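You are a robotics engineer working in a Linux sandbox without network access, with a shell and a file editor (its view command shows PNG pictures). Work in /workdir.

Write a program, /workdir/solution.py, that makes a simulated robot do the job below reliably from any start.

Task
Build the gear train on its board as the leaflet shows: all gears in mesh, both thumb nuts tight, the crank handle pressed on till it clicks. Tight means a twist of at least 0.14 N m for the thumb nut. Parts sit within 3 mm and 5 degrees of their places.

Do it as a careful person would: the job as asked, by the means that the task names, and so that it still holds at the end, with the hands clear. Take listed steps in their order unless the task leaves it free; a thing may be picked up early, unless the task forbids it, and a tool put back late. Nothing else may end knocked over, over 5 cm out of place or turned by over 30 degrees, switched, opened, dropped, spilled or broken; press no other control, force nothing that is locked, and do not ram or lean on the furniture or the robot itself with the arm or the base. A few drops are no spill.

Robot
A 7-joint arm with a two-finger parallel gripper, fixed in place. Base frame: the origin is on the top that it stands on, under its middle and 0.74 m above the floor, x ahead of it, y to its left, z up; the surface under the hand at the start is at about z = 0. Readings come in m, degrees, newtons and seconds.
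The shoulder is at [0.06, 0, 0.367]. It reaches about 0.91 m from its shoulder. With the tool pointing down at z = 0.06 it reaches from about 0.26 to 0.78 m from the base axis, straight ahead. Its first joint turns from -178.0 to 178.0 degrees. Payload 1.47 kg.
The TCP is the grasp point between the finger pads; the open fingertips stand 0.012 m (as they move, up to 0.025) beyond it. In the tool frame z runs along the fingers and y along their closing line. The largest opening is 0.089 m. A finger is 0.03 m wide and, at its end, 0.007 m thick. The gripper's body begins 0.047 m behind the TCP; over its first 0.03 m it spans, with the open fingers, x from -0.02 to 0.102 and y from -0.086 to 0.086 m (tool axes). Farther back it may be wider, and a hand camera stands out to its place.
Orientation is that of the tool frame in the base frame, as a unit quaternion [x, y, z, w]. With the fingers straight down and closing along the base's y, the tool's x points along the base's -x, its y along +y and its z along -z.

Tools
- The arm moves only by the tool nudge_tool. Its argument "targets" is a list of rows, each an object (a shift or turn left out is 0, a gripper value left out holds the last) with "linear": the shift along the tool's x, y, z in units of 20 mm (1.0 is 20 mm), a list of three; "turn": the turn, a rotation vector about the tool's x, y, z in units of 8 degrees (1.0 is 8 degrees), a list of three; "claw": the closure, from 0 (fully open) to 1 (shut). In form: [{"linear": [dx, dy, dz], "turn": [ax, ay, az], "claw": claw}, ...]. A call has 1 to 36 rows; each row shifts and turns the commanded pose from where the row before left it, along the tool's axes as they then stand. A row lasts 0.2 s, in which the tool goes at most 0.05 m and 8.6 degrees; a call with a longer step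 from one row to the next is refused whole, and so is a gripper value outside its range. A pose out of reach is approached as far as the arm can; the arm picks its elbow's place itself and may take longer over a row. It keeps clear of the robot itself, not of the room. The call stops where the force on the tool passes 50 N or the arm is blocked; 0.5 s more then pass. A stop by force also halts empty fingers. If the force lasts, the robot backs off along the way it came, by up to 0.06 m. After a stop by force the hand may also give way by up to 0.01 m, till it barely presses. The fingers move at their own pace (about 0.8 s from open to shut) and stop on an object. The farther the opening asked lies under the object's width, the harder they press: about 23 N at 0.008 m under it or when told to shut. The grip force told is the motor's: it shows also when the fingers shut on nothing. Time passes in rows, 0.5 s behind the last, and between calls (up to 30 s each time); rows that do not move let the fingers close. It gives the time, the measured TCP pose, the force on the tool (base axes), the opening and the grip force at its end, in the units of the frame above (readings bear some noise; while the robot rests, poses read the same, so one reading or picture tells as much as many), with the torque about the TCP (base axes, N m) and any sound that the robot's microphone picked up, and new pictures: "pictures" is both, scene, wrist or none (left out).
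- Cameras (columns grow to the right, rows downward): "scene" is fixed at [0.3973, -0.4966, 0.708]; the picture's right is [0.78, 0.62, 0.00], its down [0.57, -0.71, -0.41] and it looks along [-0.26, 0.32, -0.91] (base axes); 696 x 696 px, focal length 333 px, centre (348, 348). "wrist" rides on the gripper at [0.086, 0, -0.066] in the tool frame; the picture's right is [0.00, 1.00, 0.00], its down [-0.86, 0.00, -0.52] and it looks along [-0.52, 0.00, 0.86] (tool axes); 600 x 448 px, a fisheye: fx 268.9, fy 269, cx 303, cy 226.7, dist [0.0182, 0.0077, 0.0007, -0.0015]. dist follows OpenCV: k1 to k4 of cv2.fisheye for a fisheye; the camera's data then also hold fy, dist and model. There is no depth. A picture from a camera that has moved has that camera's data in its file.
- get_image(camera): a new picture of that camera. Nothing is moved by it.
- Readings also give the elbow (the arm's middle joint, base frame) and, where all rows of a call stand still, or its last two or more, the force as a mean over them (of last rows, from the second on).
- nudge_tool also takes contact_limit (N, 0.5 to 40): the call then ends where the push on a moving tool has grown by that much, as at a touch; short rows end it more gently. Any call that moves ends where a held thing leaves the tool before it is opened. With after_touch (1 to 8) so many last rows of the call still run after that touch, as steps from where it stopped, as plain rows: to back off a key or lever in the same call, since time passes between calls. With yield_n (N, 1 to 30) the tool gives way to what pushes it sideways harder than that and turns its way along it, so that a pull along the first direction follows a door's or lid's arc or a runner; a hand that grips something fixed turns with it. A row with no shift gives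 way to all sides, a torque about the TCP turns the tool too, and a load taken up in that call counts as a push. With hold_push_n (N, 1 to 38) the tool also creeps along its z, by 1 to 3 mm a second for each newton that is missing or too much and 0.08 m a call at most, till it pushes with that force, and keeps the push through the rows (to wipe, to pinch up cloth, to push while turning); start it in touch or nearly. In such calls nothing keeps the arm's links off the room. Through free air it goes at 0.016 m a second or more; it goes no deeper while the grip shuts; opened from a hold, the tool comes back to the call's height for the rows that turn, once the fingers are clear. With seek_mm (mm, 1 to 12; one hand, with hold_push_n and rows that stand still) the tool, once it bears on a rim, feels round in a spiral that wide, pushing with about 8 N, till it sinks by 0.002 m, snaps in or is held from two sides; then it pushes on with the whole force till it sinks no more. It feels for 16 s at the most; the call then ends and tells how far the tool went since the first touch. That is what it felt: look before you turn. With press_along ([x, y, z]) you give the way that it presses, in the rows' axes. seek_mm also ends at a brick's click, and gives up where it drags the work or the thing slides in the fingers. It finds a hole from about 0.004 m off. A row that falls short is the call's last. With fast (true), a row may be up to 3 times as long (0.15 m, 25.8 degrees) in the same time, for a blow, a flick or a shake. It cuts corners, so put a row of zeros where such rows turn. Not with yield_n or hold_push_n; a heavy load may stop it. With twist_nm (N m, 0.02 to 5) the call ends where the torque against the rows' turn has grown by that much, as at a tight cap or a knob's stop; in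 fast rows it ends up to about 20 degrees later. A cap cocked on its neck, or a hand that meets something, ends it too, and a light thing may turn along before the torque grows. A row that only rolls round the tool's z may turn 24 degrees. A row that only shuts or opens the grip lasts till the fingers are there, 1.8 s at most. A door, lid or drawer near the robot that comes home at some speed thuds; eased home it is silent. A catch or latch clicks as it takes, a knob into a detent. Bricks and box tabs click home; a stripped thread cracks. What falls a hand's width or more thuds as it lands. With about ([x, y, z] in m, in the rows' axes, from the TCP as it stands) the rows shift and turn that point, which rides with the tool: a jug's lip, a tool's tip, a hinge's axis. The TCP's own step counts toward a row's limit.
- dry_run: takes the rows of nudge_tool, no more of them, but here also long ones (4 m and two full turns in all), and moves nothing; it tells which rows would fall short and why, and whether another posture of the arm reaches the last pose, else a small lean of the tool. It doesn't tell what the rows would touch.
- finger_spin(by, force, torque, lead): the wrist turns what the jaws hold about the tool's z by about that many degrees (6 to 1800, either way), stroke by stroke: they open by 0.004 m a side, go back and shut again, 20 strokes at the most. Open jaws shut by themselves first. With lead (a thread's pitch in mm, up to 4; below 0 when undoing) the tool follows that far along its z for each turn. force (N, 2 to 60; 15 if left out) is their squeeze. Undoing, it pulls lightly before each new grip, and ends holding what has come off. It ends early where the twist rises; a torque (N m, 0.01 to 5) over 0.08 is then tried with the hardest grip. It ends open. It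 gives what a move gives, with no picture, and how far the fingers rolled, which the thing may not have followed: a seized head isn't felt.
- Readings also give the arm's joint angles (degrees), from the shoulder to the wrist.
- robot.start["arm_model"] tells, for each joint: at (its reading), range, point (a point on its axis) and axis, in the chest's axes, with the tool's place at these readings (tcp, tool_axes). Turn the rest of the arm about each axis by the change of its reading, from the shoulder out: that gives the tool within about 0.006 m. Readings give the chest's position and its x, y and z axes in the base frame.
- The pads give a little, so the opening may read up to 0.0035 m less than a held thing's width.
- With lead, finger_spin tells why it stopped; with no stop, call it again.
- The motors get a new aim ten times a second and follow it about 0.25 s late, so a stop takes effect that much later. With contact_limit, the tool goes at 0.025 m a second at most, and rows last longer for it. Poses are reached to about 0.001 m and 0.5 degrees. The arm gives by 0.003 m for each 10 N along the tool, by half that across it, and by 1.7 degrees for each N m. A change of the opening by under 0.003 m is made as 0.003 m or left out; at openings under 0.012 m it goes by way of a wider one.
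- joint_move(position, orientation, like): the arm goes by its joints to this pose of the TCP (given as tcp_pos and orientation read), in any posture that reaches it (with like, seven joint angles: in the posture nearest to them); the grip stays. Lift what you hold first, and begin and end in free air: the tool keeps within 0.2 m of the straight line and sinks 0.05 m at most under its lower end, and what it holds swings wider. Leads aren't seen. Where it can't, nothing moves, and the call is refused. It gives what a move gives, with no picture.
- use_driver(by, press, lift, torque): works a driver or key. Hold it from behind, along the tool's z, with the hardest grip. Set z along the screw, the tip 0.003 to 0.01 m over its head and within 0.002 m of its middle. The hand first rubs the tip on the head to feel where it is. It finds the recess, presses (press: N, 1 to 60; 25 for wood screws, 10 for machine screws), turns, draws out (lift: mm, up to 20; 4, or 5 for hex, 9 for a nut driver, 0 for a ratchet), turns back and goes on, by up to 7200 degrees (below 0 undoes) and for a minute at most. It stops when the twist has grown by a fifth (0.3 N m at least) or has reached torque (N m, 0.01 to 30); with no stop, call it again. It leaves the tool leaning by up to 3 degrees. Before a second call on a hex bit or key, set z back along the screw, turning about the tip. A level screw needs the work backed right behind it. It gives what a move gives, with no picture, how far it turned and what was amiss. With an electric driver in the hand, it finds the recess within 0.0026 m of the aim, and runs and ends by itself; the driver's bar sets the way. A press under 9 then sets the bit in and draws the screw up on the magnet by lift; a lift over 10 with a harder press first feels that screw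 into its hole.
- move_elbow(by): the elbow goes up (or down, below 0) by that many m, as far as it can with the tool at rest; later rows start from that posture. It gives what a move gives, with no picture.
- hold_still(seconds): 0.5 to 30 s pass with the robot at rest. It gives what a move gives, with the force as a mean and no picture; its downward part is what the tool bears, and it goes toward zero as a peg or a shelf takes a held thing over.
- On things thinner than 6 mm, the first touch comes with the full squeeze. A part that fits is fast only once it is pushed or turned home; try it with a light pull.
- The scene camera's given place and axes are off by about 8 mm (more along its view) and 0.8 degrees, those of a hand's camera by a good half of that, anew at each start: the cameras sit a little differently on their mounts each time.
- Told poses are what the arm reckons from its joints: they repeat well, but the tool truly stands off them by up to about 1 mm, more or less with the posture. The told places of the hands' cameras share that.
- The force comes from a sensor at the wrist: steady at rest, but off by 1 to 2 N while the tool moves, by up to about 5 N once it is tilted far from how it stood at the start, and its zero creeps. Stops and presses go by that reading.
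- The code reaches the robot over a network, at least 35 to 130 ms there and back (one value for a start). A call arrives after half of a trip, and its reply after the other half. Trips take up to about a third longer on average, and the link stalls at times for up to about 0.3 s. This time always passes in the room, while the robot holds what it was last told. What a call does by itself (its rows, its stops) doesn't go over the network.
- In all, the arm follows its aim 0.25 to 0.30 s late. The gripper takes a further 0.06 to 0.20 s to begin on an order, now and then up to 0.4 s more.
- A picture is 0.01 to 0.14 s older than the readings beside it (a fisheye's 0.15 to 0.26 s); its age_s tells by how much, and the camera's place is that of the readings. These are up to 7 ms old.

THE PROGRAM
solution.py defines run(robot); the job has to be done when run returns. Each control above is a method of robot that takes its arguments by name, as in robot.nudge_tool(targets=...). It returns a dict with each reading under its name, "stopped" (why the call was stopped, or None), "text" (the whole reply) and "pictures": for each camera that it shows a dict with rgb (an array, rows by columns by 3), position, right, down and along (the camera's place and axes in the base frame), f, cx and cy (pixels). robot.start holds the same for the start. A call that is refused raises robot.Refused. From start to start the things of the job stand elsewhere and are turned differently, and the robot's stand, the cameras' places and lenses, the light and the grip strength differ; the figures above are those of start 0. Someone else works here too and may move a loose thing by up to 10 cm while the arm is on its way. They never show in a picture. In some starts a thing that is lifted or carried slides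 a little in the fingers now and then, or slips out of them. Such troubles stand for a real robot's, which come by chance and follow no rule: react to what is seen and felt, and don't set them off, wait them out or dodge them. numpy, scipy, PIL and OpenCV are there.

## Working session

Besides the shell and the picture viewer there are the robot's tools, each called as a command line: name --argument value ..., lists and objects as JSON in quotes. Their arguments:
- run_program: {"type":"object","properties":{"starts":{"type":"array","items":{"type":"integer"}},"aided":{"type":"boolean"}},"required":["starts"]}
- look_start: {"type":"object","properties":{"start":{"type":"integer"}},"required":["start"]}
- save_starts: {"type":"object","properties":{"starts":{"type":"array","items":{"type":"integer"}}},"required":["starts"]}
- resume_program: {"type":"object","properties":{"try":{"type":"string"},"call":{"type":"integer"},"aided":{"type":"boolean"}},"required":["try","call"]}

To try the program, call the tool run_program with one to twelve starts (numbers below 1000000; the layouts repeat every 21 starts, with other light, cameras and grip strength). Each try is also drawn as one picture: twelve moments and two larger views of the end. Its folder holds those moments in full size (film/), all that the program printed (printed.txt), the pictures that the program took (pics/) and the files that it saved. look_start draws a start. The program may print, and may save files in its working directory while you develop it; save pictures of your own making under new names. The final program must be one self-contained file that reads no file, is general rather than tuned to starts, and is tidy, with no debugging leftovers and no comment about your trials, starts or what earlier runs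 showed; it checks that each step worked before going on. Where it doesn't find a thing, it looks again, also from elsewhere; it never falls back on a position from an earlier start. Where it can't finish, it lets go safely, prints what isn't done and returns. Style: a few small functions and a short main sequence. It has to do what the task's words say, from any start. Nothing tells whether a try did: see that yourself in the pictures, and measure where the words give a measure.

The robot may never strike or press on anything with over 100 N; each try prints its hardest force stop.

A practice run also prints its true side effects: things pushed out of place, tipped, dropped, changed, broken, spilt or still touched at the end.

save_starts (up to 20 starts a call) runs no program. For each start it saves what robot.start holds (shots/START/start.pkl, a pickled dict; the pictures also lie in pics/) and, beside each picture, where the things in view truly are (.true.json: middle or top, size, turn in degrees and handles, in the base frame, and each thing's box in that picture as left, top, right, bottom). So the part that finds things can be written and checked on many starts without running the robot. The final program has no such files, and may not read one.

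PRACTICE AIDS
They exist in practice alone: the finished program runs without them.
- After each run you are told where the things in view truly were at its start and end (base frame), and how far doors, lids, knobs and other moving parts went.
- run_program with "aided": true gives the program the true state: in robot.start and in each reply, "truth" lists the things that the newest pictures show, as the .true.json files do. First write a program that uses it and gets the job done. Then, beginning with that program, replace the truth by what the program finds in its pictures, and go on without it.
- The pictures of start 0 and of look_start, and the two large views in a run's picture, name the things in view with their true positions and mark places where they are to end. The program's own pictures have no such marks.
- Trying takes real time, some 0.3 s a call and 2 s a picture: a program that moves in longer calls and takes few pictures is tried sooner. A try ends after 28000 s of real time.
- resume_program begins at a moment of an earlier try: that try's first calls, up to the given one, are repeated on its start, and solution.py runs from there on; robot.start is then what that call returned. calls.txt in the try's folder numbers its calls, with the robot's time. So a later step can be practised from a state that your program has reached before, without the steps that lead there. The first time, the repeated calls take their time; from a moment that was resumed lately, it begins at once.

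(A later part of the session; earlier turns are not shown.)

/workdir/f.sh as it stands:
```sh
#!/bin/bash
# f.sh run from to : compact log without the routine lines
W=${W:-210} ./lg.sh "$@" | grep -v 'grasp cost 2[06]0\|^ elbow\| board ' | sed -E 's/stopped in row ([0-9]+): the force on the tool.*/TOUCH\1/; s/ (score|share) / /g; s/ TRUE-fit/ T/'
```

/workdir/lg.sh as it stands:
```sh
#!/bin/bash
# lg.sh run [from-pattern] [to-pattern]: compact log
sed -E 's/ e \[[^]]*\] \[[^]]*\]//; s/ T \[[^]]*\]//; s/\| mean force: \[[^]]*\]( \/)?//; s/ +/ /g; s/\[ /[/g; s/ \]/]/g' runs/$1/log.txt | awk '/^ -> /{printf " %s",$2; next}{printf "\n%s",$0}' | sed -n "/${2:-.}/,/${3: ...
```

```bash
cd /workdir; ls; cat g.sh; cat mk.sh; wc -l src/*
```

```text
__pycache__
base0.py
base1.py
boards.pkl
cal0.npy
chk.py
dev.py
devlog.py
devtruth.py
dims.py
drops.py
e.py
e1.py
e10.py
e11.py
e12.py
e2.py
e3.py
e4.py
e5.py
e6.py
e7.py
e8.py
e9.py
ed.py
f.sh
fit0.py
g.sh
geo.py
ik.py
kin.py
leaflets.pkl
lg.sh
lib0.py
mk.sh
mkexp.py
mkfinal.py
mont.py
moves.py
ov.py
pics
runs
shots
show.sh
solution.py
src
src_ctx7
start0
t.py
t1.py
t10.py
t11.py
t12.py
t2.py
t3.py
t4.py
t5.py
t6.py
t7.py
t8.py
t9.py
tdet.py
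tflip.py
theld.py
tmc.py
top.py
tplan.py
tsearch.py
tyaw.py
v
#!/bin/bash
W=${W:-250} ./f.sh "$@" | sed 's/would fall short: //; s/the arm would meet the robot.s body/BODY/; s/ reaches the last pose//; s/ degrees//g; s/ about the base axes//; s/ it does with the tool turned by//'
#!/bin/bash
# mk.sh [extra files]: builds solution.py from src/ plus the extra (dev) files
cd /workdir; cat src/*.py "$@" > solution.py; python -m py_compile solution.py && wc -l solution.py
   62 src/a_geo.py
  136 src/b_shapes.py
  115 src/c_cam.py
  141 src/d_arm.py
  137 src/e_parts.py
   96 src/f_moves.py
   82 src/g_find.py
  307 src/h_detect.py
  104 src/h_fallen.py
   86 src/i_plan.py
  175 src/j_hand.py
  279 src/k_build.py
 1720 total
```

```bash
cd /workdir; cat src/k_build.py; cat e12.py
```

```text
# ---------------------------------------------------------------- building

# A part goes onto a shaft with its foot at a height, turned to about yaw, so that it suits its mate.
Step = collections.namedtuple("Step", "name shaft foot yaw mate", defaults=(0.0, None))
STEPS = (Step("short spacer", 2, 21), Step("medium spacer", 3, 21), Step("long spacer", 4, 21),
         Step("pinion", 0, 21), Step("blue gear", 1, 21, 42, "pinion"), Step("red gear", 2, 32.5, 37, "blue gear"),
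         Step("green gear", 3, 44, 15, "red gear"), Step("output gear", 4, 55.5, 0, "green gear"),
         Step("medium spacer", 1, 43), Step("short spacer", 2, 54.5), Step("bridge bar", 2, 66),
         Step("thumb nut", 1, 76.5), Step("thumb nut", 3, 76.5),
         Step("handle", None, 9.8), Step("crank with handle", 0, 68, 180, "pinion"),
         Step("pointer", 4, 67.5, 0, "output gear"))

PLAYS = {"crank with handle": 8, "pointer": 3}  # how far they can be turned into line once they are on
LEAD, TORQUE = 1.25, 0.2  # the thumb nuts' pitch, and the twist in N m that they are tightened to


def seats(scene, step):
    """The poses that the part may end in, and how far above them it starts to go on."""
    if step.name == "handle":
        return [step.mate.frame @ shift(28, 0, step.foot) @ turn(z=yaw) for yaw in range(0, 360, 15)], 12
    yaw, top = step.yaw, SHAFT_TOPS[1 if step.name == "bridge bar" else step.shaft]
    if step.mate:
        turned = heading(inv(scene.board) @ step.mate.pose)
        if step.name.endswith("gear"):
            yaw += wrap(6 - 0.4 * turned - yaw, 12)
        else:
            yaw, top = yaw + wrap(turned - yaw, 60), 79.5
    return [scene.shaft(step.shaft, step.foot) @ turn(z=yaw + more)
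            for more in range(0, 360, KINDS[step.name].rests[0].period)], top - step.foot


def inspect(arm, scene, part, turned=10):
    """Looks at a part on the board, from more sides unless it is seen in its place; gives the part as it was seen."""
    seen = None
    for side in (90, -90, 0):
        view = view_of(arm, scene, part.middle, 170, heading(scene.board) + side, 5)
        if view:
            view.pose = inv(board_in(view, scene)) @ view.pose
            trials = [Part(part.kind, shift(z=lift) @ part.frame) for lift in (0, 5, 10, 16)]
            fits = [(measure(view, trial, 0.1, 1.5, turned), trial) for trial in trials]
            share, found = best([(0, part)] + [each for each in fits if each[1].frame[2, 3] > part.frame[2, 3] - 2.5])
            print('  inspected', part.kind.name, 'share %.2f' % share, (inv(part.frame) @ found.frame)[:3, 3], 'yaw %.1f' % heading(inv(scene.board) @ found.frame), dev_truth(view, part.kind, found.pose))  # DEV
            keep(view, 'seat', found)  # DEV
            seen = found if share > 0.5 else seen
            if seen and seen.frame[2, 3] < part.frame[2, 3] + 2.2:
                break
    return seen


def crank_in(view, crank):
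    """The small move that takes the loose crank to where this picture shows it."""
    seen = Part(crank.kind, crank.frame)
    share = measure(view, seen, 1.5, 0.2)
    print('    crank', round(share, 2), (inv(crank.frame) @ seen.frame @ shift(28))[:3, 3] - [28, 0, 0], dev_truth(view, crank.kind, seen.pose)); keep(view, 'crank', seen)  # DEV
    if share < 0.3:
        raise Trouble("the crank is no longer where it was")
    return seen.frame @ inv(crank.frame)


def align(arm, scene, step, goals, depth):
    """Brings the held part just over its shaft by the picture; gives its seat and how low the hand can take it."""
    held, planner, moved = arm.held, Planner(scene), np.inf
    if step.name == "handle":  # the camera has to see the crank
        goals = [goal for goal in goals if abs(wrap(heading(goal @ inv(held.inside)) - heading(step.mate.frame))) > 80]
    for _ in range(4):
        cost, goal = planner.goal(goals, held.inside, held.width, depth + 12, max(depth - 8, 0))
        tool = goal @ inv(held.inside)
        if cost == np.inf or arm.opening > held.width + 1.0 or (step.name == "thumb nut" and tilt(tool) < 176):
            break
        short = planner.short(tool, held.width)
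        if moved < 3:
            arm.settle(shift(z=depth + 2) @ offset @ tool)
            return goal, short
        held.carry(arm, scene, goal, depth + 12, short)
        view, before = arm.look(), held.inside
        held.check(arm)
        held.measure(view)
        offset = crank_in(view, step.mate) if step.name == "handle" else board_in(view, scene)
        moved = max(norm(rotvec(inv(before) @ held.inside)) / 2, norm((before - held.inside)[:3, 3]))
    raise Trouble(f"the {step.name} has slid in the fingers")


def feel(arm, push):
    """Feels round for the hole and pushes the held part down as far as it goes."""
    down = (inv(arm.pose)[:3, :3] @ [0, 0, -1]).tolist()
    arm.follow([arm.goal] * 3, hold_push_n=push, seek_mm=3, press_along=down)
    say(arm, '    felt')  # DEV
    arm.goal = arm.pose


def enter(arm, scene, step):
    """Starts the held part onto its shaft; gives its seat and how low the hand can take it."""
    goals, depth = seats(scene, step)
    way = 2.5 if step.name == "thumb nut" else min(depth - 3, 8)
    for attempt in range(3):
        goal, short = align(arm, scene, step, goals, depth)
        height = goal[2, 3] + depth - way
        left = lower(arm, height)
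        if left > 1.5 and attempt:
            feel(arm, 4)
            left = (arm.pose @ arm.held.inside)[2, 3] - height
        if left < 1.5:
            return goal, goal[2, 3] + short
        arm.rise(8, 3)
    raise Trouble(f"the {step.name} does not go onto its shaft")


def twist(arm, angle):
    """Turns the held part about its shaft."""
    axis = shift(*(arm.pose @ arm.held.inside)[:3, 3])
    arm.move(axis @ turn(z=angle) @ inv(axis) @ arm.goal)


def slide_down(arm, step, height):
    """Takes the held part down its shaft, turning it to and fro where it catches; tells whether it got there."""
    lower(arm, height + (12 if step.name.endswith(("gear", "bar")) else 4), 2.5)
    for angle in (3, -6, 9, -12, 6):
        if lower(arm, height) < 1.5:
            return True
        if step.name in ("handle", "bridge bar"):
            break
        twist(arm, angle)
    return False


def wind(arm, angle, step):
    """Turns the tool clockwise; tells whether the twist rose to the tightening torque."""
    arm.follow(between(arm.goal, arm.goal @ turn(z=angle), angle=step), twist_nm=TORQUE)
    return "torque" in str(arm.reply["stopped"])


def tighten(arm, seat):
    """Sets the held nut on its thread and turns it down, a third of a turn at a time; tells whether it got tight."""
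    held = arm.held
    lower(arm, (arm.pose @ held.inside)[2, 3] - 4, 0.7)
    axis, azimuth = (arm.pose @ held.inside)[:2, 3], polar(arm.pose)[1]
    for stroke in range(30):
        height = max(SHAFT_TOPS[1] - 2.2 - LEAD / 3 * stroke, seat[2, 3]) + 2.5 + fingertip(held.width)
        arm.grip(held.width + PLAY)
        arm.goal = arm.pose  # so that errors do not add up from stroke to stroke
        arm.move(shift(*axis, height) @ downward(azimuth + 60 + wrap(heading(arm.pose) - azimuth, 60)))
        arm.grip(0)
        if stroke % 4 == 0: say(arm, '    stroke %d %.1f' % (stroke, height))  # DEV
        held.check(arm)
        if wind(arm, 120, 8 if stroke < 15 else 2) and wind(arm, 10, 0.5):
            say(arm, '    tight after %d' % stroke)  # DEV
            return True
    return False


def take_straight(arm, scene, step, part):
    """Picks up a part so that it can go straight to its place; tells whether there is a way to do that."""
    goals, depth = seats(scene, step)
    leans = [0] if step.name == "thumb nut" else [lean for lean in LEANS if abs(lean) <= 35]
    return take(arm, Planner(scene), part, part.rest.holds[:1], goals, depth + 12, max(depth - 9, 0), leans)


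def fetch(arm, scene, step):
    """Picks up the step's part so that it can be put on; one that lies badly is stood up elsewhere first."""
    for _ in range(5):
        part = locate(arm, scene, KINDS[step.name])
        inverted = step.name == "handle" and orient(arm, scene, part)
        if not (part.lying or inverted) and take_straight(arm, scene, step, part):
            return
        restand(arm, scene, part, inverted)
    raise Trouble(f"the {step.name} cannot be held the right way")


def put_on(arm, scene, step):
    """Takes the held part to its seat; gives the seat, and whether the part was felt to get there."""
    try:
        seat, height = enter(arm, scene, step)
        felt = tighten(arm, seat) if step.name == "thumb nut" else slide_down(arm, step, height)
    except Trouble:  # a part that slips out over its shaft may slide home by itself
        pose = arm.pose @ arm.held.inside
        seat = min(seats(scene, step)[0], key=lambda seat: norm(rotvec(inv(seat) @ pose)))
        if arm.held.gone(arm) and norm((pose - seat)[:2, 3]) < 20:
            say(arm, '    slipped over the shaft')  # DEV
            return seat, False
        raise
    if felt and step.name in PLAYS:
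        angle = np.clip(wrap(step.yaw - heading(inv(scene.board) @ seat)), -PLAYS[step.name], PLAYS[step.name])
        twist(arm, angle)
        seat = seat @ turn(z=angle)
    return seat, felt


def install(arm, scene, step):
    """Puts a part on the board and checks it; one that sits too high is taken up and put on again."""
    mate = next((part for part in scene.built if part.kind.name == step.mate), None)
    step, nut = step._replace(mate=mate), step.name == "thumb nut"
    if mate and not step.name.endswith("gear"):
        mate.frame = mate.frame @ turn(z=heading(inv(mate.frame) @ (inspect(arm, scene, mate, 60) or mate).frame))
    fetch(arm, scene, step)
    for _ in range(3):
        seat, felt = put_on(arm, scene, step)
        release(arm, SHAFT_TOPS[step.shaft])
        part = Part(KINDS[step.name], seat)
        scene.built.append(part)
        found = inspect(arm, scene, part, 10 if felt and not nut else 60) or (felt and part)
        if found and found.frame[2, 3] < seat[2, 3] + 2.2 and (felt or not nut):
            part.frame = seat @ turn(z=heading(inv(seat) @ found.frame))
            return
        scene.built.remove(part)
        if not (found and take_straight(arm, scene, step, found)):
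            scene.fallen = found or part
            break
    raise Trouble(f"the {step.name} is not in its place")


def pressing_pose(arm, scene, name):
    """Finds the crank and the pose of the shut fingers just over its pin; without room for that, it is moved."""
    for _ in range(3):
        crank = locate(arm, scene, KINDS[name])
        top = crank.frame @ shift(28, 0, WINDER.top + 6 + fingertip(0))
        cost, tool = Planner(scene).goal([top @ downward(yaw) for yaw in range(105, 256, 15)], np.eye(4), 17, 30, 0)
        print('    pressing cost', cost)  # DEV
        if cost < 25 and not crank.lying:
            return crank, tool
        restand(arm, scene, crank)
    raise Trouble("there is no room round the crank")


def snap_on(arm, scene, step):
    """Sets the handle on the crank's pin, with the table to back the crank, and presses it till it clicks."""
    if not scene.handle_on:
        crank = pressing_pose(arm, scene, "crank")[0]
        step = step._replace(mate=crank)
        fetch(arm, scene, step)
        arm.clicked = False
        slide_down(arm, step, enter(arm, scene, step)[1] + 2)
        release(arm)
        scene.loose = [part for part in scene.loose if part.kind is not crank.kind]
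        scene.loose.append(Part(KINDS["crank with handle"], crank.frame, score=0.6))
        scene.handle_on = True
    try:
        tool = pressing_pose(arm, scene, "crank with handle")[1]
    except Trouble:
        scene.handle_on = arm.clicked
        raise
    travel(arm, scene, shift(z=8) @ tool, 0, then=between(tool, shift(z=-10) @ tool))
    for force in (24, 32, 40):
        if not arm.clicked:
            arm.settle(tool)
            arm.rise(-22, 0.7, contact_limit=force)
            say(arm, '    pressed %d' % force)  # DEV
            arm.move(tool, 2)
    if not arm.clicked:
        raise Trouble("the handle does not click")


def persist(arm, scene, step):
    """Tries a step till it is done; tells whether it is."""
    for attempt in range(8):
        scene.barred = scene.barred if attempt % 4 else []
        print('STEP', step.name, step.shaft, attempt, 't', arm.reply['time_s']); dev_state(arm, scene)  # DEV
        try:
            if scene.fallen:
                retrieve(arm, scene)
            (snap_on if step.name == "handle" else install)(arm, scene, step)
            return True
        except (Trouble, arm.robot.Refused) as trouble:
            print(f"Setback: {trouble}")
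            say(arm, '   ')  # DEV
            if arm.held:
                let_go(arm, scene)
    return False


def run(robot):
    dev_start(robot)  # DEV
    arm, todo = Arm(robot), list(STEPS)
    with contextlib.suppress(Trouble, robot.Refused):
        scene = look_over(arm)
        while todo and persist(arm, scene, todo[0]):
            todo.pop(0)
        travel(arm, scene, scene.home(), 89)
    print("Not done: " + ", ".join(step.name for step in todo) if todo else "The gear train is built.")
    dev_end(arm, scene)  # DEV
# practice only: the part is let slip over / on its shaft once in each step
_lower=lower; _persist=persist; _n=[-1]; _rng=np.random.default_rng()
def lower(arm,height,step=1.0):
    _n[0]-=1
    if _n[0]==0:
        arm.grip(arm.held.width+7); arm.grip(0); say(arm,'DROPPED')
        arm.held.check(arm)
    return _lower(arm,height,step)
_enter=enter; _arm=[False]
def enter(arm,scene,step):
    if _arm[0]: _arm[0]=False; _n[0]=int(_rng.integers(1,3))
    return _enter(arm,scene,step)
def persist(arm,scene,step):
    _arm[0]=STEPS.index(step)>=10
    return _persist(arm,scene,step)
```

```bash
cd /workdir; ls runs | tail -8; ./g.sh 036_start25 'STEP thumb nut 1 0' 'STEP thumb nut 1 3' | cut -c1-230 | head -120
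```

```text
034_start111
035_start25
035_start26
035_start42
036_start25
036_start26
036_start42
036_start43
STEP thumb nut 1 0 t 662.1
 located thumb nut 0 0.74 0.89 [413.59 -333.94 7.] 11.4457307916724 x_061_near
 grasp cost 1 (0, -5, 25.5)
 gripped t 675.8 p [413.5 -333.1 27.1] F [0.3, 0.5, -0.2] w 26.0 28.3 q [-26, 39, -15, 122, 26, 22, -13] 
 in hand [0.88 0.81 0.78 0.79 0.79 0.77 0.79 0.27] [0.01 -0.62 0.13] [-0.17 -0.09 0.1] T [-0.7 0.6 -0.] tilt 0/0 x_062_held
DROPPED t 686.8 p [259.3 -147.3 117.8] F [-0.5, -1.1, 0.1] w 26.0 28.2 q [-17, -13, -26, 174, -16, 19, 3] 
 lowered to 86.5, left 4.1 t 688.2 p [259.3 -147.3 117.8] F [0.4, -0.1, 0.2] w 26.0 27.9 q [-17, -13, -26, 174, -16, 19, 3] | TOUCH4
 in hand [0.23 0.14 0.2 0.25 0.13 0.22 0.24 0.14] [3.16 -0.44 3.46] [-0.09 20.58 0.15] T [-1.1 0.9 2.3] tilt 0/20 x_063_held
Setback: the thumb nut has slid in the fingers
 t 693.3 p [259.4 -147.3 128.4] F [0.3, 0.0, -0.4] w 26.0 27.9 q [-18, -17, -25, 173, -17, 23, 4] 
 lowered to -0.3, left 6.8 t 704.5 p [107.3 -465.3 36.6] F [0.4, 1.9, 0.9] w 26.0 27.6 q [-78, 43, -7, 106, 9, 52, -2] | TOUCH17
STEP thumb nut 1 1 t 707.3
 located thumb nut 0 0.73 0.87 [107.55 -458.1 7.01] -28.502788072167416 x_064_near
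 grasp cost 1 (0, -4, 25.5)
 gripped t 720.9 p [107.4 -458.4 27.3] F [0.4, 0.3, -0.1] w 26.0 28.1 q [-76, 35, -6, 128, 12, 17, -5] 
 in hand [0.89 0.83 0.78 0.77 0.77 0.78 0.77 0.31] [0.35 -0.62 0.21] [-0.08 0.19 0.7] T [-0.6 -0. -0.7] tilt 0/0 x_065_held
 lowered to 86.5, left 0.2 t 731.8 p [260.4 -147.1 114.2] F [0.3, 0.1, -0.2] w 26.0 28.0 q [-43, -11, 8, 173, 5, 18, -10] | 
 lowered to 82.7, left 2.2 t 733.4 p [260.6 -147.5 112.4] F [0.4, -0.3, 0.5] w 26.0 28.0 q [-43, -10, 8, 173, 5, 17, -10] | TOUCH5
 stroke 0 114.2 t 738.0 p [261.2 -146.9 114.3] F [0.8, -0.9, -0.3] w 26.0 28.3 q [-33, -11, -4, 174, -2, 17, -66] 
 stroke 4 112.5 t 782.2 p [266.2 -144.3 112.6] F [5.9, -9.2, -0.5] w 26.4 27.7 q [-22, -10, -16, 173, -7, 17, -62] 
 stroke 8 110.8 t 832.9 p [262.6 -146.5 111.1] F [1.1, -2.4, -0.1] w 26.0 28.1 q [-21, -10, -18, 173, -11, 16, -48] 
 stroke 12 109.2 t 876.5 p [265.5 -145.8 110.9] F [1.1, -10.9, 0.0] w 26.0 27.9 q [-18, -10, -22, 173, -10, 16, -49] 
 stroke 16 107.5 t 932.4 p [266. -145.5 107.4] F [4.8, -11.3, -0.1] w 26.0 27.6 q [-16, -9, -23, 173, -11, 15, -48] 
 stroke 20 105.8 t 1021.7 p [266.3 -145.4 106.2] F [3.4, -12.1, -0.5] w 26.0 27.5 q [-15, -8, -24, 173, -10, 14, -49] 
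 stroke 24 104.2 t 1108.5 p [267.4 -145.1 107.3] F [1.4, -15.1, -0.2] w 26.4 27.8 q [-15, -8, -24, 172, -10, 15, -48] 
 stroke 28 103.9 t 1200.6 p [266.5 -145.2 106.1] F [3.3, -12.9, -0.1] w 26.0 27.6 q [-15, -8, -24, 173, -12, 14, -47] 
 inspected thumb nut 0.87 [-0.04 -0.02 3.15] yaw 107.0 T [-0.5 -0.2 -0.3] tilt 0/0 x_066_seat
 inspected thumb nut 0.73 [-0.01 -0.06 2.98] yaw 106.6 T [0.5 0.3 -0.6] tilt 0/0 x_067_seat
 inspected thumb nut 0.86 [-0.08 -0.02 3.31] yaw 107.8 T [-0.3 0.5 -0.2] tilt 0/0 x_068_seat
 grasp cost 1 (0, -6, 25.5)
 gripped t 1272.7 p [259.7 -147. 107.3] F [-0.4, -0.3, 0.0] w 26.0 27.6 q [-27, -9, -12, 174, -7, 15, 10] 
 slipped over the shaft t 1275.3 p [262.6 -141.4 128.9] F [0.2, -0.2, 0.0] w 0.0 22.9 q [-26, -16, -12, 174, -7, 23, 6] | stopped in row 3: the held thing left the tool; the commanded pose is now the measured one
 inspected thumb nut 0.82 [-0.02 0.01 3.12] yaw 108.8 T [-0.5 -0.2 -0.3] tilt 0/0 x_069_seat
 inspected thumb nut 0.81 [-0.01 -0.07 2.9] yaw 108.5 T [0.5 0.3 -0.6] tilt 0/0 x_070_seat
 inspected thumb nut 0.81 [-0.06 0.01 3.49] yaw 108.5 T [-0.2 0.5 0.] tilt 0/0 x_071_seat
 grasp cost 1 (0, -5, 25.5)
 gripped t 1306.9 p [260.3 -147.1 107.] F [0.1, 0.3, 0.0] w 26.0 27.6 q [-28, -8, -10, 173, -5, 15, 8] 
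 slipped over the shaft t 1309.4 p [259.8 -147.7 128.9] F [0.3, -0.3, 0.3] w 0.0 22.7 q [-28, -16, -10, 173, -7, 22, 6] | stopped in row 3: the held thing left the tool; the commanded pose is now the measured one
 inspected thumb nut 0.83 [0.05 -0.02 3.5] yaw 108.9 T [-0.6 -0.2 0.] tilt 0/0 x_072_seat
 inspected thumb nut 0.79 [-0.02 -0.1 3.08] yaw 108.0 T [0.5 0.3 -0.5] tilt 0/0 x_073_seat
 inspected thumb nut 0.84 [-0.05 0.05 3.55] yaw 106.9 T [-0.2 0.5 0.1] tilt 0/0 x_074_seat
 grasp cost 2 (0, -7, 25.5)
 gripped t 1340.2 p [260.4 -147.6 107.6] F [-0.8, -1.9, 0.0] w 26.4 28.0 q [-30, -8, -8, 173, -5, 16, 10] 
Setback: the thumb nut is not in its place
 t 1341.4 p [259.2 -146.3 113.5] F [4.5, -2.8, -18.2] w 26.0 27.9 q [-30, -11, -8, 173, -5, 18, 10] | 
STEP thumb nut 1 2 t 1346.3
 searched thumb nut 0.36 [135.05 -115.21 84.04] tilt 101 T [36.4 123.6 -6.1] tilt 0/101
 located thumb nut 0 0.76 0.84 [347.99 -459.87 7.] -26.74923638159043 x_078_near
 grasp cost 3 (0, -29, 25.5)
 gripped t 1381.3 p [348.2 -460.1 27.9] F [0.2, 0.2, 0.2] w 26.0 27.8 q [-51, 44, -6, 109, 10, 28, 22] 
 in hand [0.85 0.79 0.74 0.75 0.73 0.74 0.74 0.31] [0.36 -0.59 0.17] [-0.06 0.16 -0.28] T [-0.6 0.4 -0.1] tilt 0/0 x_079_held
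 lowered to 86.5, left 4.5 t 1392.3 p [261. -147.5 119.1] F [-0.4, 0.1, 1.8] w 26.0 28.1 q [-38, -12, 3, 174, 2, 19, -7] | TOUCH5
 in hand [0.6 0.77 0.72 0.72 0.3 0.71 0.25 0.31] [-0.32 -0.03 -2.93] [0.05 0.02 0.38] T [-0.5 0.6 -0.3] tilt 1/0 x_080_held
 lowered to 86.5, left 7.2 t 1401.2 p [260.3 -147.1 118.8] F [-0.6, -0.3, 2.9] w 26.0 28.1 q [-38, -12, 3, 173, 1, 20, -7] | TOUCH4
 felt t 1416.0 p [252.9 -151.2 119.2] F [2.0, -1.8, 4.5] w 26.0 27.8 q [-38, -13, 0, 174, 3, 19, -10] the tool went since the first touch: [-0.0074, -0.004, 0.0005]
 in hand [0.82 0.75 0.72 0.73 0.71 0.32 0.31 0.36] [-0.87 -0.31 -0.31] [0.03 0.29 -0.06] T [0.5 0.6 -1.4] tilt 0/0 x_081_held
 lowered to 86.5, left 7.1 t 1424.5 p [261.2 -147.9 118.4] F [0.9, -0.5, 0.8] w 26.0 28.2 q [-38, -12, 2, 173, 1, 19, -6] | TOUCH3
 felt t 1428.5 p [259.8 -146.6 118.2] F [-2.0, -0.8, 2.0] w 26.0 28.0 q [-38, -12, 3, 174, 0, 19, -5] the tool went since the first touch: [-0.0006, 0.0011, 0.0] / stopped in row 3: it sank and bears again, or is held from two sid
Setback: the thumb nut does not go onto its shaft
 t 1429.7 p [260.6 -147.2 127.] F [-0.1, -0.2, -0.2] w 26.0 27.6 q [-38, -15, 2, 174, 0, 22, -6] | 
 lowered to -0.3, left 0.9 t 1438.9 p [108.7 -459.2 25.4] F [0.3, 0.4, 2.1] w 26.0 27.8 q [-72, 36, -9, 127, 18, 18, -7] | 
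STEP thumb nut 1 3 t 1441.7
```

```bash
cd /workdir; cat src/d_arm.py src/j_hand.py; cat f.sh
```

```text
# ---------------------------------------------------------------- the arm

SHOULDER = np.array([60.0, 0.0, 367.0])
LIMITS = np.array([[-165, -80, -60, 36, -100, -88, -163], [165, 112, 60, 180, 100, 170, 163]])


def polar(pose):
    """Distance and direction of a pose from the arm's first axis."""
    x, y = pose[:2, 3] - SHOULDER[:2]
    return np.hypot(x, y), np.degrees(np.arctan2(y, x))


def postures(pose):
    """All joint angles that reach a pose, at steps of the last joint."""
    def about(axis, angles):
        return Rotation.from_rotvec(np.multiply.outer(angles, np.eye(3)[axis])).as_matrix()

    upper, fore = np.array([52.5, 0, 293.0]), np.array([77.5, 0, 342.5])
    q7 = np.radians(np.arange(-163, 163.1, 1.0))
    wrist = pose[:3, :3] @ np.diag([-1, -1, 1]) @ about(2, -q7)
    v = (SHOULDER - pose[:3, 3]) @ wrist + [-76, 0, 247]
    cosine = ((v ** 2).sum(1) - upper @ upper - fore @ fore) / (2 * norm(upper) * norm(fore))
    q4 = np.arccos(np.clip(cosine, -1, 1)) + np.arctan2(*upper[::2]) + np.arctan2(*fore[::2])
    u = about(1, -q4) @ -upper - fore * [-1, 1, 1]
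    sine, found = -v[:, 1] / u[:, 0], []
    for q5 in (np.arcsin(np.clip(sine, -1, 1)), np.pi - np.arcsin(np.clip(sine, -1, 1))):
        q6 = np.arctan2(u[:, 0] * np.cos(q5), u[:, 2]) - np.arctan2(v[:, 0], v[:, 2])
        m = wrist @ about(1, -q6) @ about(2, -q5) @ about(1, -q4)
        for s in (1, -1):
            q = [np.arctan2(s * m[:, 1, 2], s * m[:, 0, 2]), s * np.arccos(np.clip(m[:, 2, 2], -1, 1)),
                 np.arctan2(s * m[:, 2, 1], -s * m[:, 2, 0]), q4, q5, q6, q7]
            found.append(wrap(np.degrees(np.column_stack(q)))[(abs(cosine) < 1) & (abs(sine) < 1)])
    found = np.vstack(found)
    found[:, [0, 2]] += (found[:, 2] * (abs(found[:, 1]) < 2))[:, None] * [1, -1]  # both turn about the same axis
    return found[((found >= LIMITS[0]) & (found <= LIMITS[1])).all(1)]


def usual(pose):
    """The joint angles with the elbow most nearly upright, or None where the pose is out of reach."""
    return min(postures(pose), key=lambda joints: abs(joints[2]), default=None)


def between(start, end, step=45.0, angle=8.0):
    """Poses on the straight way from start to end."""
    way, spin = end[:3, 3] - start[:3, 3], rotvec(inv(start) @ end)
    count = int(max(norm(way) / step, norm(spin) / angle) + 0.999) or 1
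    return [shift(*way * i / count) @ start @ turn(*spin * i / count) for i in range(1, count + 1)]


def across(start, end):
    """Poses from start to end on a way that keeps off the robot's column and within the wrist's roll."""
    def split(pose):
        side = np.cross([0, 0, -1], pose[:3, 2])
        lean = side / (norm(side) + 1e-12) * (180 - tilt(pose))
        return np.r_[pose[:3, 3], lean, wrap(heading(turn(*-lean) @ pose) - polar(pose)[1]), polar(pose)[0]]

    a, b, fine = split(start), split(end), []
    for t in np.linspace(0, 1, 121):
        x, y, z, *lean, roll, distance = a + t * (b - a)
        radius, azimuth = polar(shift(x, y))
        radius = max(radius, min(235, distance + 300 * t * (1 - t)))
        fine.append(shift(SHOULDER[0], 0, z) @ turn(z=azimuth) @ shift(radius) @ turn(z=-azimuth) @ turn(*lean)
                    @ downward(azimuth + roll))
    poses = [start]
    for pose, following in zip(fine, fine[1:]):
        step = inv(poses[-1]) @ following
        if norm(step[:3, 3]) > 40 or norm(rotvec(step)) > 8.3:
            poses.append(pose)
    return poses + [end]


def rows(start, poses):
    steps = [inv(a) @ b for a, b in zip([start, *poses], poses)]
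    return [{"linear": (step[:3, 3] / 20).tolist(), "turn": (rotvec(step) / 8).tolist()} for step in steps]


class Arm:
    """The robot with its latest readings; goal is the pose that it was last told."""

    def __init__(self, robot):
        self.robot, self.mount, self.held, self.clicked = robot, np.zeros(6), None, False
        self.read(robot.start)
        self.goal = self.pose

    def read(self, reply):
        self.reply = reply
        self.pose = shift(*np.multiply(reply["tcp_pos"], 1000))
        self.pose[:3, :3] = Rotation.from_quat(reply["orientation"]).as_matrix()
        self.opening, self.joints = 1000 * reply["grip_width"], np.array(reply["joint angles"])
        self.clicked |= any(sound in str(reply.get("heard")) for sound in ("snap", "click"))
        if 'passed its limit' in reply['text']: say(self, '    BUMP')  # DEV
        if 'heard' in reply['text']: say(self, '    HEARD %r' % reply.get('heard')) if hasattr(self, 'goal') else 0  # DEV

    def follow(self, poses, opening=None, **options):
        """Runs through the poses, a row each; tells whether it got to the end."""
        targets = rows(self.goal, [p for a, b in zip([self.goal, *poses], poses) for p in between(a, b, 49, 8.5)])
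        if opening is not None:
            targets[0]["claw"] = float(np.clip(1 - opening / 89, 0, 1))
        for i in range(0, len(targets), 36):
            self.read(self.robot.nudge_tool(targets=targets[i:i + 36], **options))
            if self.reply["stopped"] or "out of reach" in self.reply["text"]:
                self.goal = self.pose
                return False
        self.goal = poses[-1]
        return True

    def move(self, pose, step=45.0, **options):
        return self.follow(between(self.goal, pose, step), **options)

    def rise(self, by, step=45.0, **options):
        return self.move(shift(z=by) @ self.goal, step, **options)

    def settle(self, pose):
        """Makes up for what the arm is off a pose nearby."""
        for _ in range(3):
            error = pose @ inv(self.pose)
            if norm(pose[:3, 3] - self.pose[:3, 3]) > 0.25 or norm(rotvec(error)) > 0.4:
                self.move(error @ self.goal, 6)

    def grip(self, opening):
        self.follow([self.goal], opening)

    def look(self):
        self.follow([self.goal] * 2, pictures="wrist")
        return View(self.reply["pictures"]["wrist"], self.mount, self.pose, self.opening)

    def can(self, poses):
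        """Whether the arm gets through the poses without falling short."""
        poses = poses[::-(len(poses) // 36 + 1)][::-1]
        return "would fall short" not in self.robot.dry_run(targets=rows(self.goal, poses))["text"]

    def unwind(self, pose):
        """Goes to a pose by the joints, into the usual posture."""
        with contextlib.suppress(self.robot.Refused):
            self.read(self.robot.joint_move(position=(pose[:3, 3] / 1000).tolist(), like=usual(pose).tolist(),
                                            orientation=Rotation.from_matrix(pose[:3, :3]).as_quat().tolist()))
            self.goal = self.pose if self.reply["stopped"] else pose


# ---------------------------------------------------------------- handling parts

class Held:
    """A part between the fingers; inside is its pose in the tool's frame."""

    def __init__(self, kind, inside, width):
        self.kind, self.inside, self.width = kind, inside, width

    def gone(self, arm):
        return abs(arm.opening - self.width) > 4.5

    def check(self, arm):
        if self.gone(arm):
            raise Trouble(f"the {self.kind.name} is not in the fingers")

    def carry(self, arm, scene, goal, height, down_to=None):
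        """Takes the part to that height over a goal."""
        tool = goal @ inv(self.inside)
        then = [] if down_to is None else between(shift(z=height) @ tool, shift(z=down_to) @ tool)
        travel(arm, scene, shift(z=height) @ tool, None, apply(self.inside, self.kind.shape.rims[::3, :3]), then)
        self.check(arm)

    def measure(self, view):
        """Finds how the part sits in the fingers now; it may have slid or swung between the pads."""
        pads = view.tool @ shift(np.clip(self.inside[0, 3], -6, 6), 0, fingertip(self.width) - 6)
        shape, tail = self.kind.shape, inv(pads) @ view.tool @ self.inside
        share, base = refine([view], shape, pads, tail, [0.7, 0.4, 0.4, 0.5, 0.5, 2], (5, 3, 2, 1.5))
        results = [(share - 0.2 * (norm((base - pads)[:3, 3]) > 1.2), base)]
        for swing in (0, -8, 8, -16, 16, -25, 25):
            share, base = refine([view], shape, pads @ turn(y=swing), tail, [1, 0.4, 3, 0.5, 4 if swing else 0.5, 2],
                                 (10, 7, 5, 3, 2, 1.5), 0.04)
            results.append((share - (0.1 if swing else 0.06), base))
        share, base = best(results)
        change = inv(self.inside) @ inv(view.tool) @ base @ tail  # DEV
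        print('    in hand', np.array([r[0] for r in results]), (inv(view.tool) @ base @ tail - self.inside)[:3, 3], rotvec(inv(pads) @ base), dev_truth(view, self.kind, base @ tail))  # DEV
        keep(view, 'held', (self.kind.name, view.tool @ self.inside, base @ tail))  # DEV
        if share > 0.2:
            self.inside = inv(view.tool) @ base @ tail


def take(arm, planner, part, holds, goals, hover, drop, leans=LEANS):
    """Picks up a part so that it can go to one of the goals; tells whether the arm has a way to do that."""
    scene, top = planner.scene, np.vstack(part.kind.shape.corners(part.pose))[:, 2].max()
    scene.loose = [other for other in scene.loose if norm(other.middle - part.middle) > 15] + [part]
    for _ in range(40):
        grasp = planner.grasp(part, holds, goals, hover, drop, leans)
        if grasp is None:
            break
        above = shift(*part.frame[:3, 2] * max(top + 32 - grasp.entry[2, 3], 15)) @ grasp.entry
        way = between(above, grasp.entry, 2.5) + between(grasp.entry, grasp.tool, 2.5)
        poses = passage(arm, scene, above, grasp.width + PLAY, then=way[::-6][::-1])
        if poses:
            travel(arm, scene, above, grasp.width + PLAY, poses=poses)
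            pick(arm, scene, part, grasp, above, way)
            return True
        planner.known[planner.key(grasp.entry, grasp.width)] = np.inf
    return False


def pick(arm, scene, part, grasp, above, way):
    """Goes down the way from above, grips the part and lifts it."""
    arm.settle(above)
    slack = arm.goal @ inv(above)
    if not arm.follow([slack @ pose for pose in way], contact_limit=8) and norm((arm.pose - grasp.tool)[:3, 3]) > 2.5:
        say(arm, '    pick stopped')  # DEV
        scene.barred.append(grasp.entry)
        arm.follow([grasp.entry, above] if arm.pose[2, 3] < grasp.entry[2, 3] else [above])
        raise Trouble(f"something is in the way of the {part.kind.name}")
    arm.grip(0)
    say(arm, '    gripped')  # DEV
    scene.loose.remove(part)
    if arm.opening < 3:
        arm.move(above)
        raise Trouble(f"the {part.kind.name} is no longer where it was")
    inside = inv(arm.pose) @ part.pose
    inside[1, 3] = grasp.inside[1, 3]
    arm.held = Held(part.kind, inside, grasp.width)
    arm.follow(between(arm.goal, grasp.entry, 6) + between(grasp.entry, shift(z=12) @ grasp.entry, 6))
    arm.held.check(arm)


def lower(arm, height, step=1.0):
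    """Brings the held part's foot down to a height; gives what is left after a touch."""
    if (arm.pose @ arm.held.inside)[2, 3] > height:
        arm.rise(height - (arm.pose @ arm.held.inside)[2, 3], step, contact_limit=5 + step)
    left = (arm.pose @ arm.held.inside)[2, 3] - height
    say(arm, '    lowered to %.1f, left %.1f' % (height, left))  # DEV
    arm.held.check(arm)
    return left


def release(arm, over=0):
    """Lets go and lifts the fingertips clear, to over a height at least."""
    arm.grip(arm.held.width + PLAY)
    arm.held = None
    arm.rise(max(25, over + 30 - arm.goal[2, 3]), 6)


def set_down(arm, scene, frames, lying=False):
    """Puts the held part on the table at the handiest of the frames."""
    held, planner = arm.held, Planner(scene)
    rest = held.kind.rests[lying].pose
    cost, goal = planner.goal([frame @ rest for frame in frames], held.inside, held.width, 40, 20)
    if cost == np.inf:
        raise Trouble(f"the {held.kind.name} cannot be set down there")
    held.carry(arm, scene, goal, 25, 0)
    lower(arm, goal[2, 3] + planner.short(goal @ inv(held.inside), held.width) - 0.3, 1.5)
    release(arm)
    scene.loose.append(Part(held.kind, goal @ inv(rest), lying, 0.9))


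def let_go(arm, scene):
    """Frees the hand after a mishap; what it still holds is stood on the table."""
    held = arm.held
    arm.grip(0)
    if arm.opening > min(held.width - 3, 10):  # more than a shaft is between the fingers
        held.width = arm.opening + 1
        for goals in itertools.islice(free_spots(scene, held.kind, arm.pose[:3, 3]), 6):
            with contextlib.suppress(Trouble):
                return set_down(arm, scene, goals)
            if held.gone(arm):
                break
        else:
            with contextlib.suppress(Trouble):
                lower(arm, 0)
    scene.fallen = Part(held.kind, arm.pose @ held.inside)
    release(arm)


def restand(arm, scene, part, inverted=False):
    """Stands a part upright on a free spot; if it is badly placed for that, it is laid there the right way first."""
    planner, holds = Planner(scene), part.rest.holds
    spots = list(itertools.islice(free_spots(scene, part.kind, part.middle), 3))
    drop = 3 if part.kind.shape.top > 20 else 18
    for frames in [] if inverted else spots:
        if take(arm, planner, part, holds[:2] if part.lying else holds, frames, 40, drop):
            return set_down(arm, scene, frames)
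    for frames in spots if part.lying or inverted else []:
        laid = [Part(part.kind, frame, part.lying or True) for frame in frames[::2]]
        laid = [each for each in laid if inverted or planner.grasp(each, holds[:2], frames, 40, drop, (-60, 30))]
        if laid and take(arm, planner, part, holds, [each.pose for each in laid], 40, 8):
            return set_down(arm, scene, [each.frame for each in laid], laid[0].lying)
    raise Trouble(f"the {part.kind.name} cannot be grasped where it is")


def turn_over(arm, scene, gear):
    """Stands an upside-down gear on its rim, leaning so that it settles upright; one without room is only moved."""
    planner, holds = Planner(scene), gear.rest.holds
    spots = list(itertools.islice(free_spots(scene, gear.kind, gear.middle), 3))
    for frames in spots:
        tipped = [frame @ shift(z=38) @ turn(y=73) @ turn(z=yaw) for frame in frames for yaw in TENTHS]
        if take(arm, planner, gear, holds[:1], tipped, 40, 12, [-60]):
            return set_down(arm, scene, tipped)
    for frames in spots[::-1]:
        if take(arm, planner, gear, holds[1:], [frame @ gear.rest.pose for frame in frames], 40, 8):
            return set_down(arm, scene, frames, True)
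    raise Trouble(f"the {gear.kind.name} cannot be grasped where it is")


def retrieve(arm, scene):
    """Finds the part that fell, and sets it on the table unless it has come to rest there the right way up."""
    for _ in range(4):
        scene.loose = [part for part in scene.loose if part is not scene.fallen]
        part = scene.fallen = search(arm, scene, scene.fallen.kind, scene.fallen.middle)
        if part is None:
            break
        if part.frame[2, 3] < 2 and tilt(part.frame) < 5 and part.plain:
            scene.loose.append(part)
            break
        print('    resting', part.lying, part.frame[:3, 3], 'tilt %.0f' % tilt(part.frame))  # DEV
        (turn_over if part.capsized else restand)(arm, scene, part)
        scene.fallen = scene.loose[-1]
    scene.fallen = None


#!/bin/bash
# f.sh run from to : compact log without the routine lines
W=${W:-210} ./lg.sh "$@" | grep -v 'grasp cost 2[06]0\|^ elbow\| board ' | sed -E 's/stopped in row ([0-9]+): the force on the tool.*/TOUCH\1/; s/ (score|share) / /g; s/ TRUE-fit/ T/'
```

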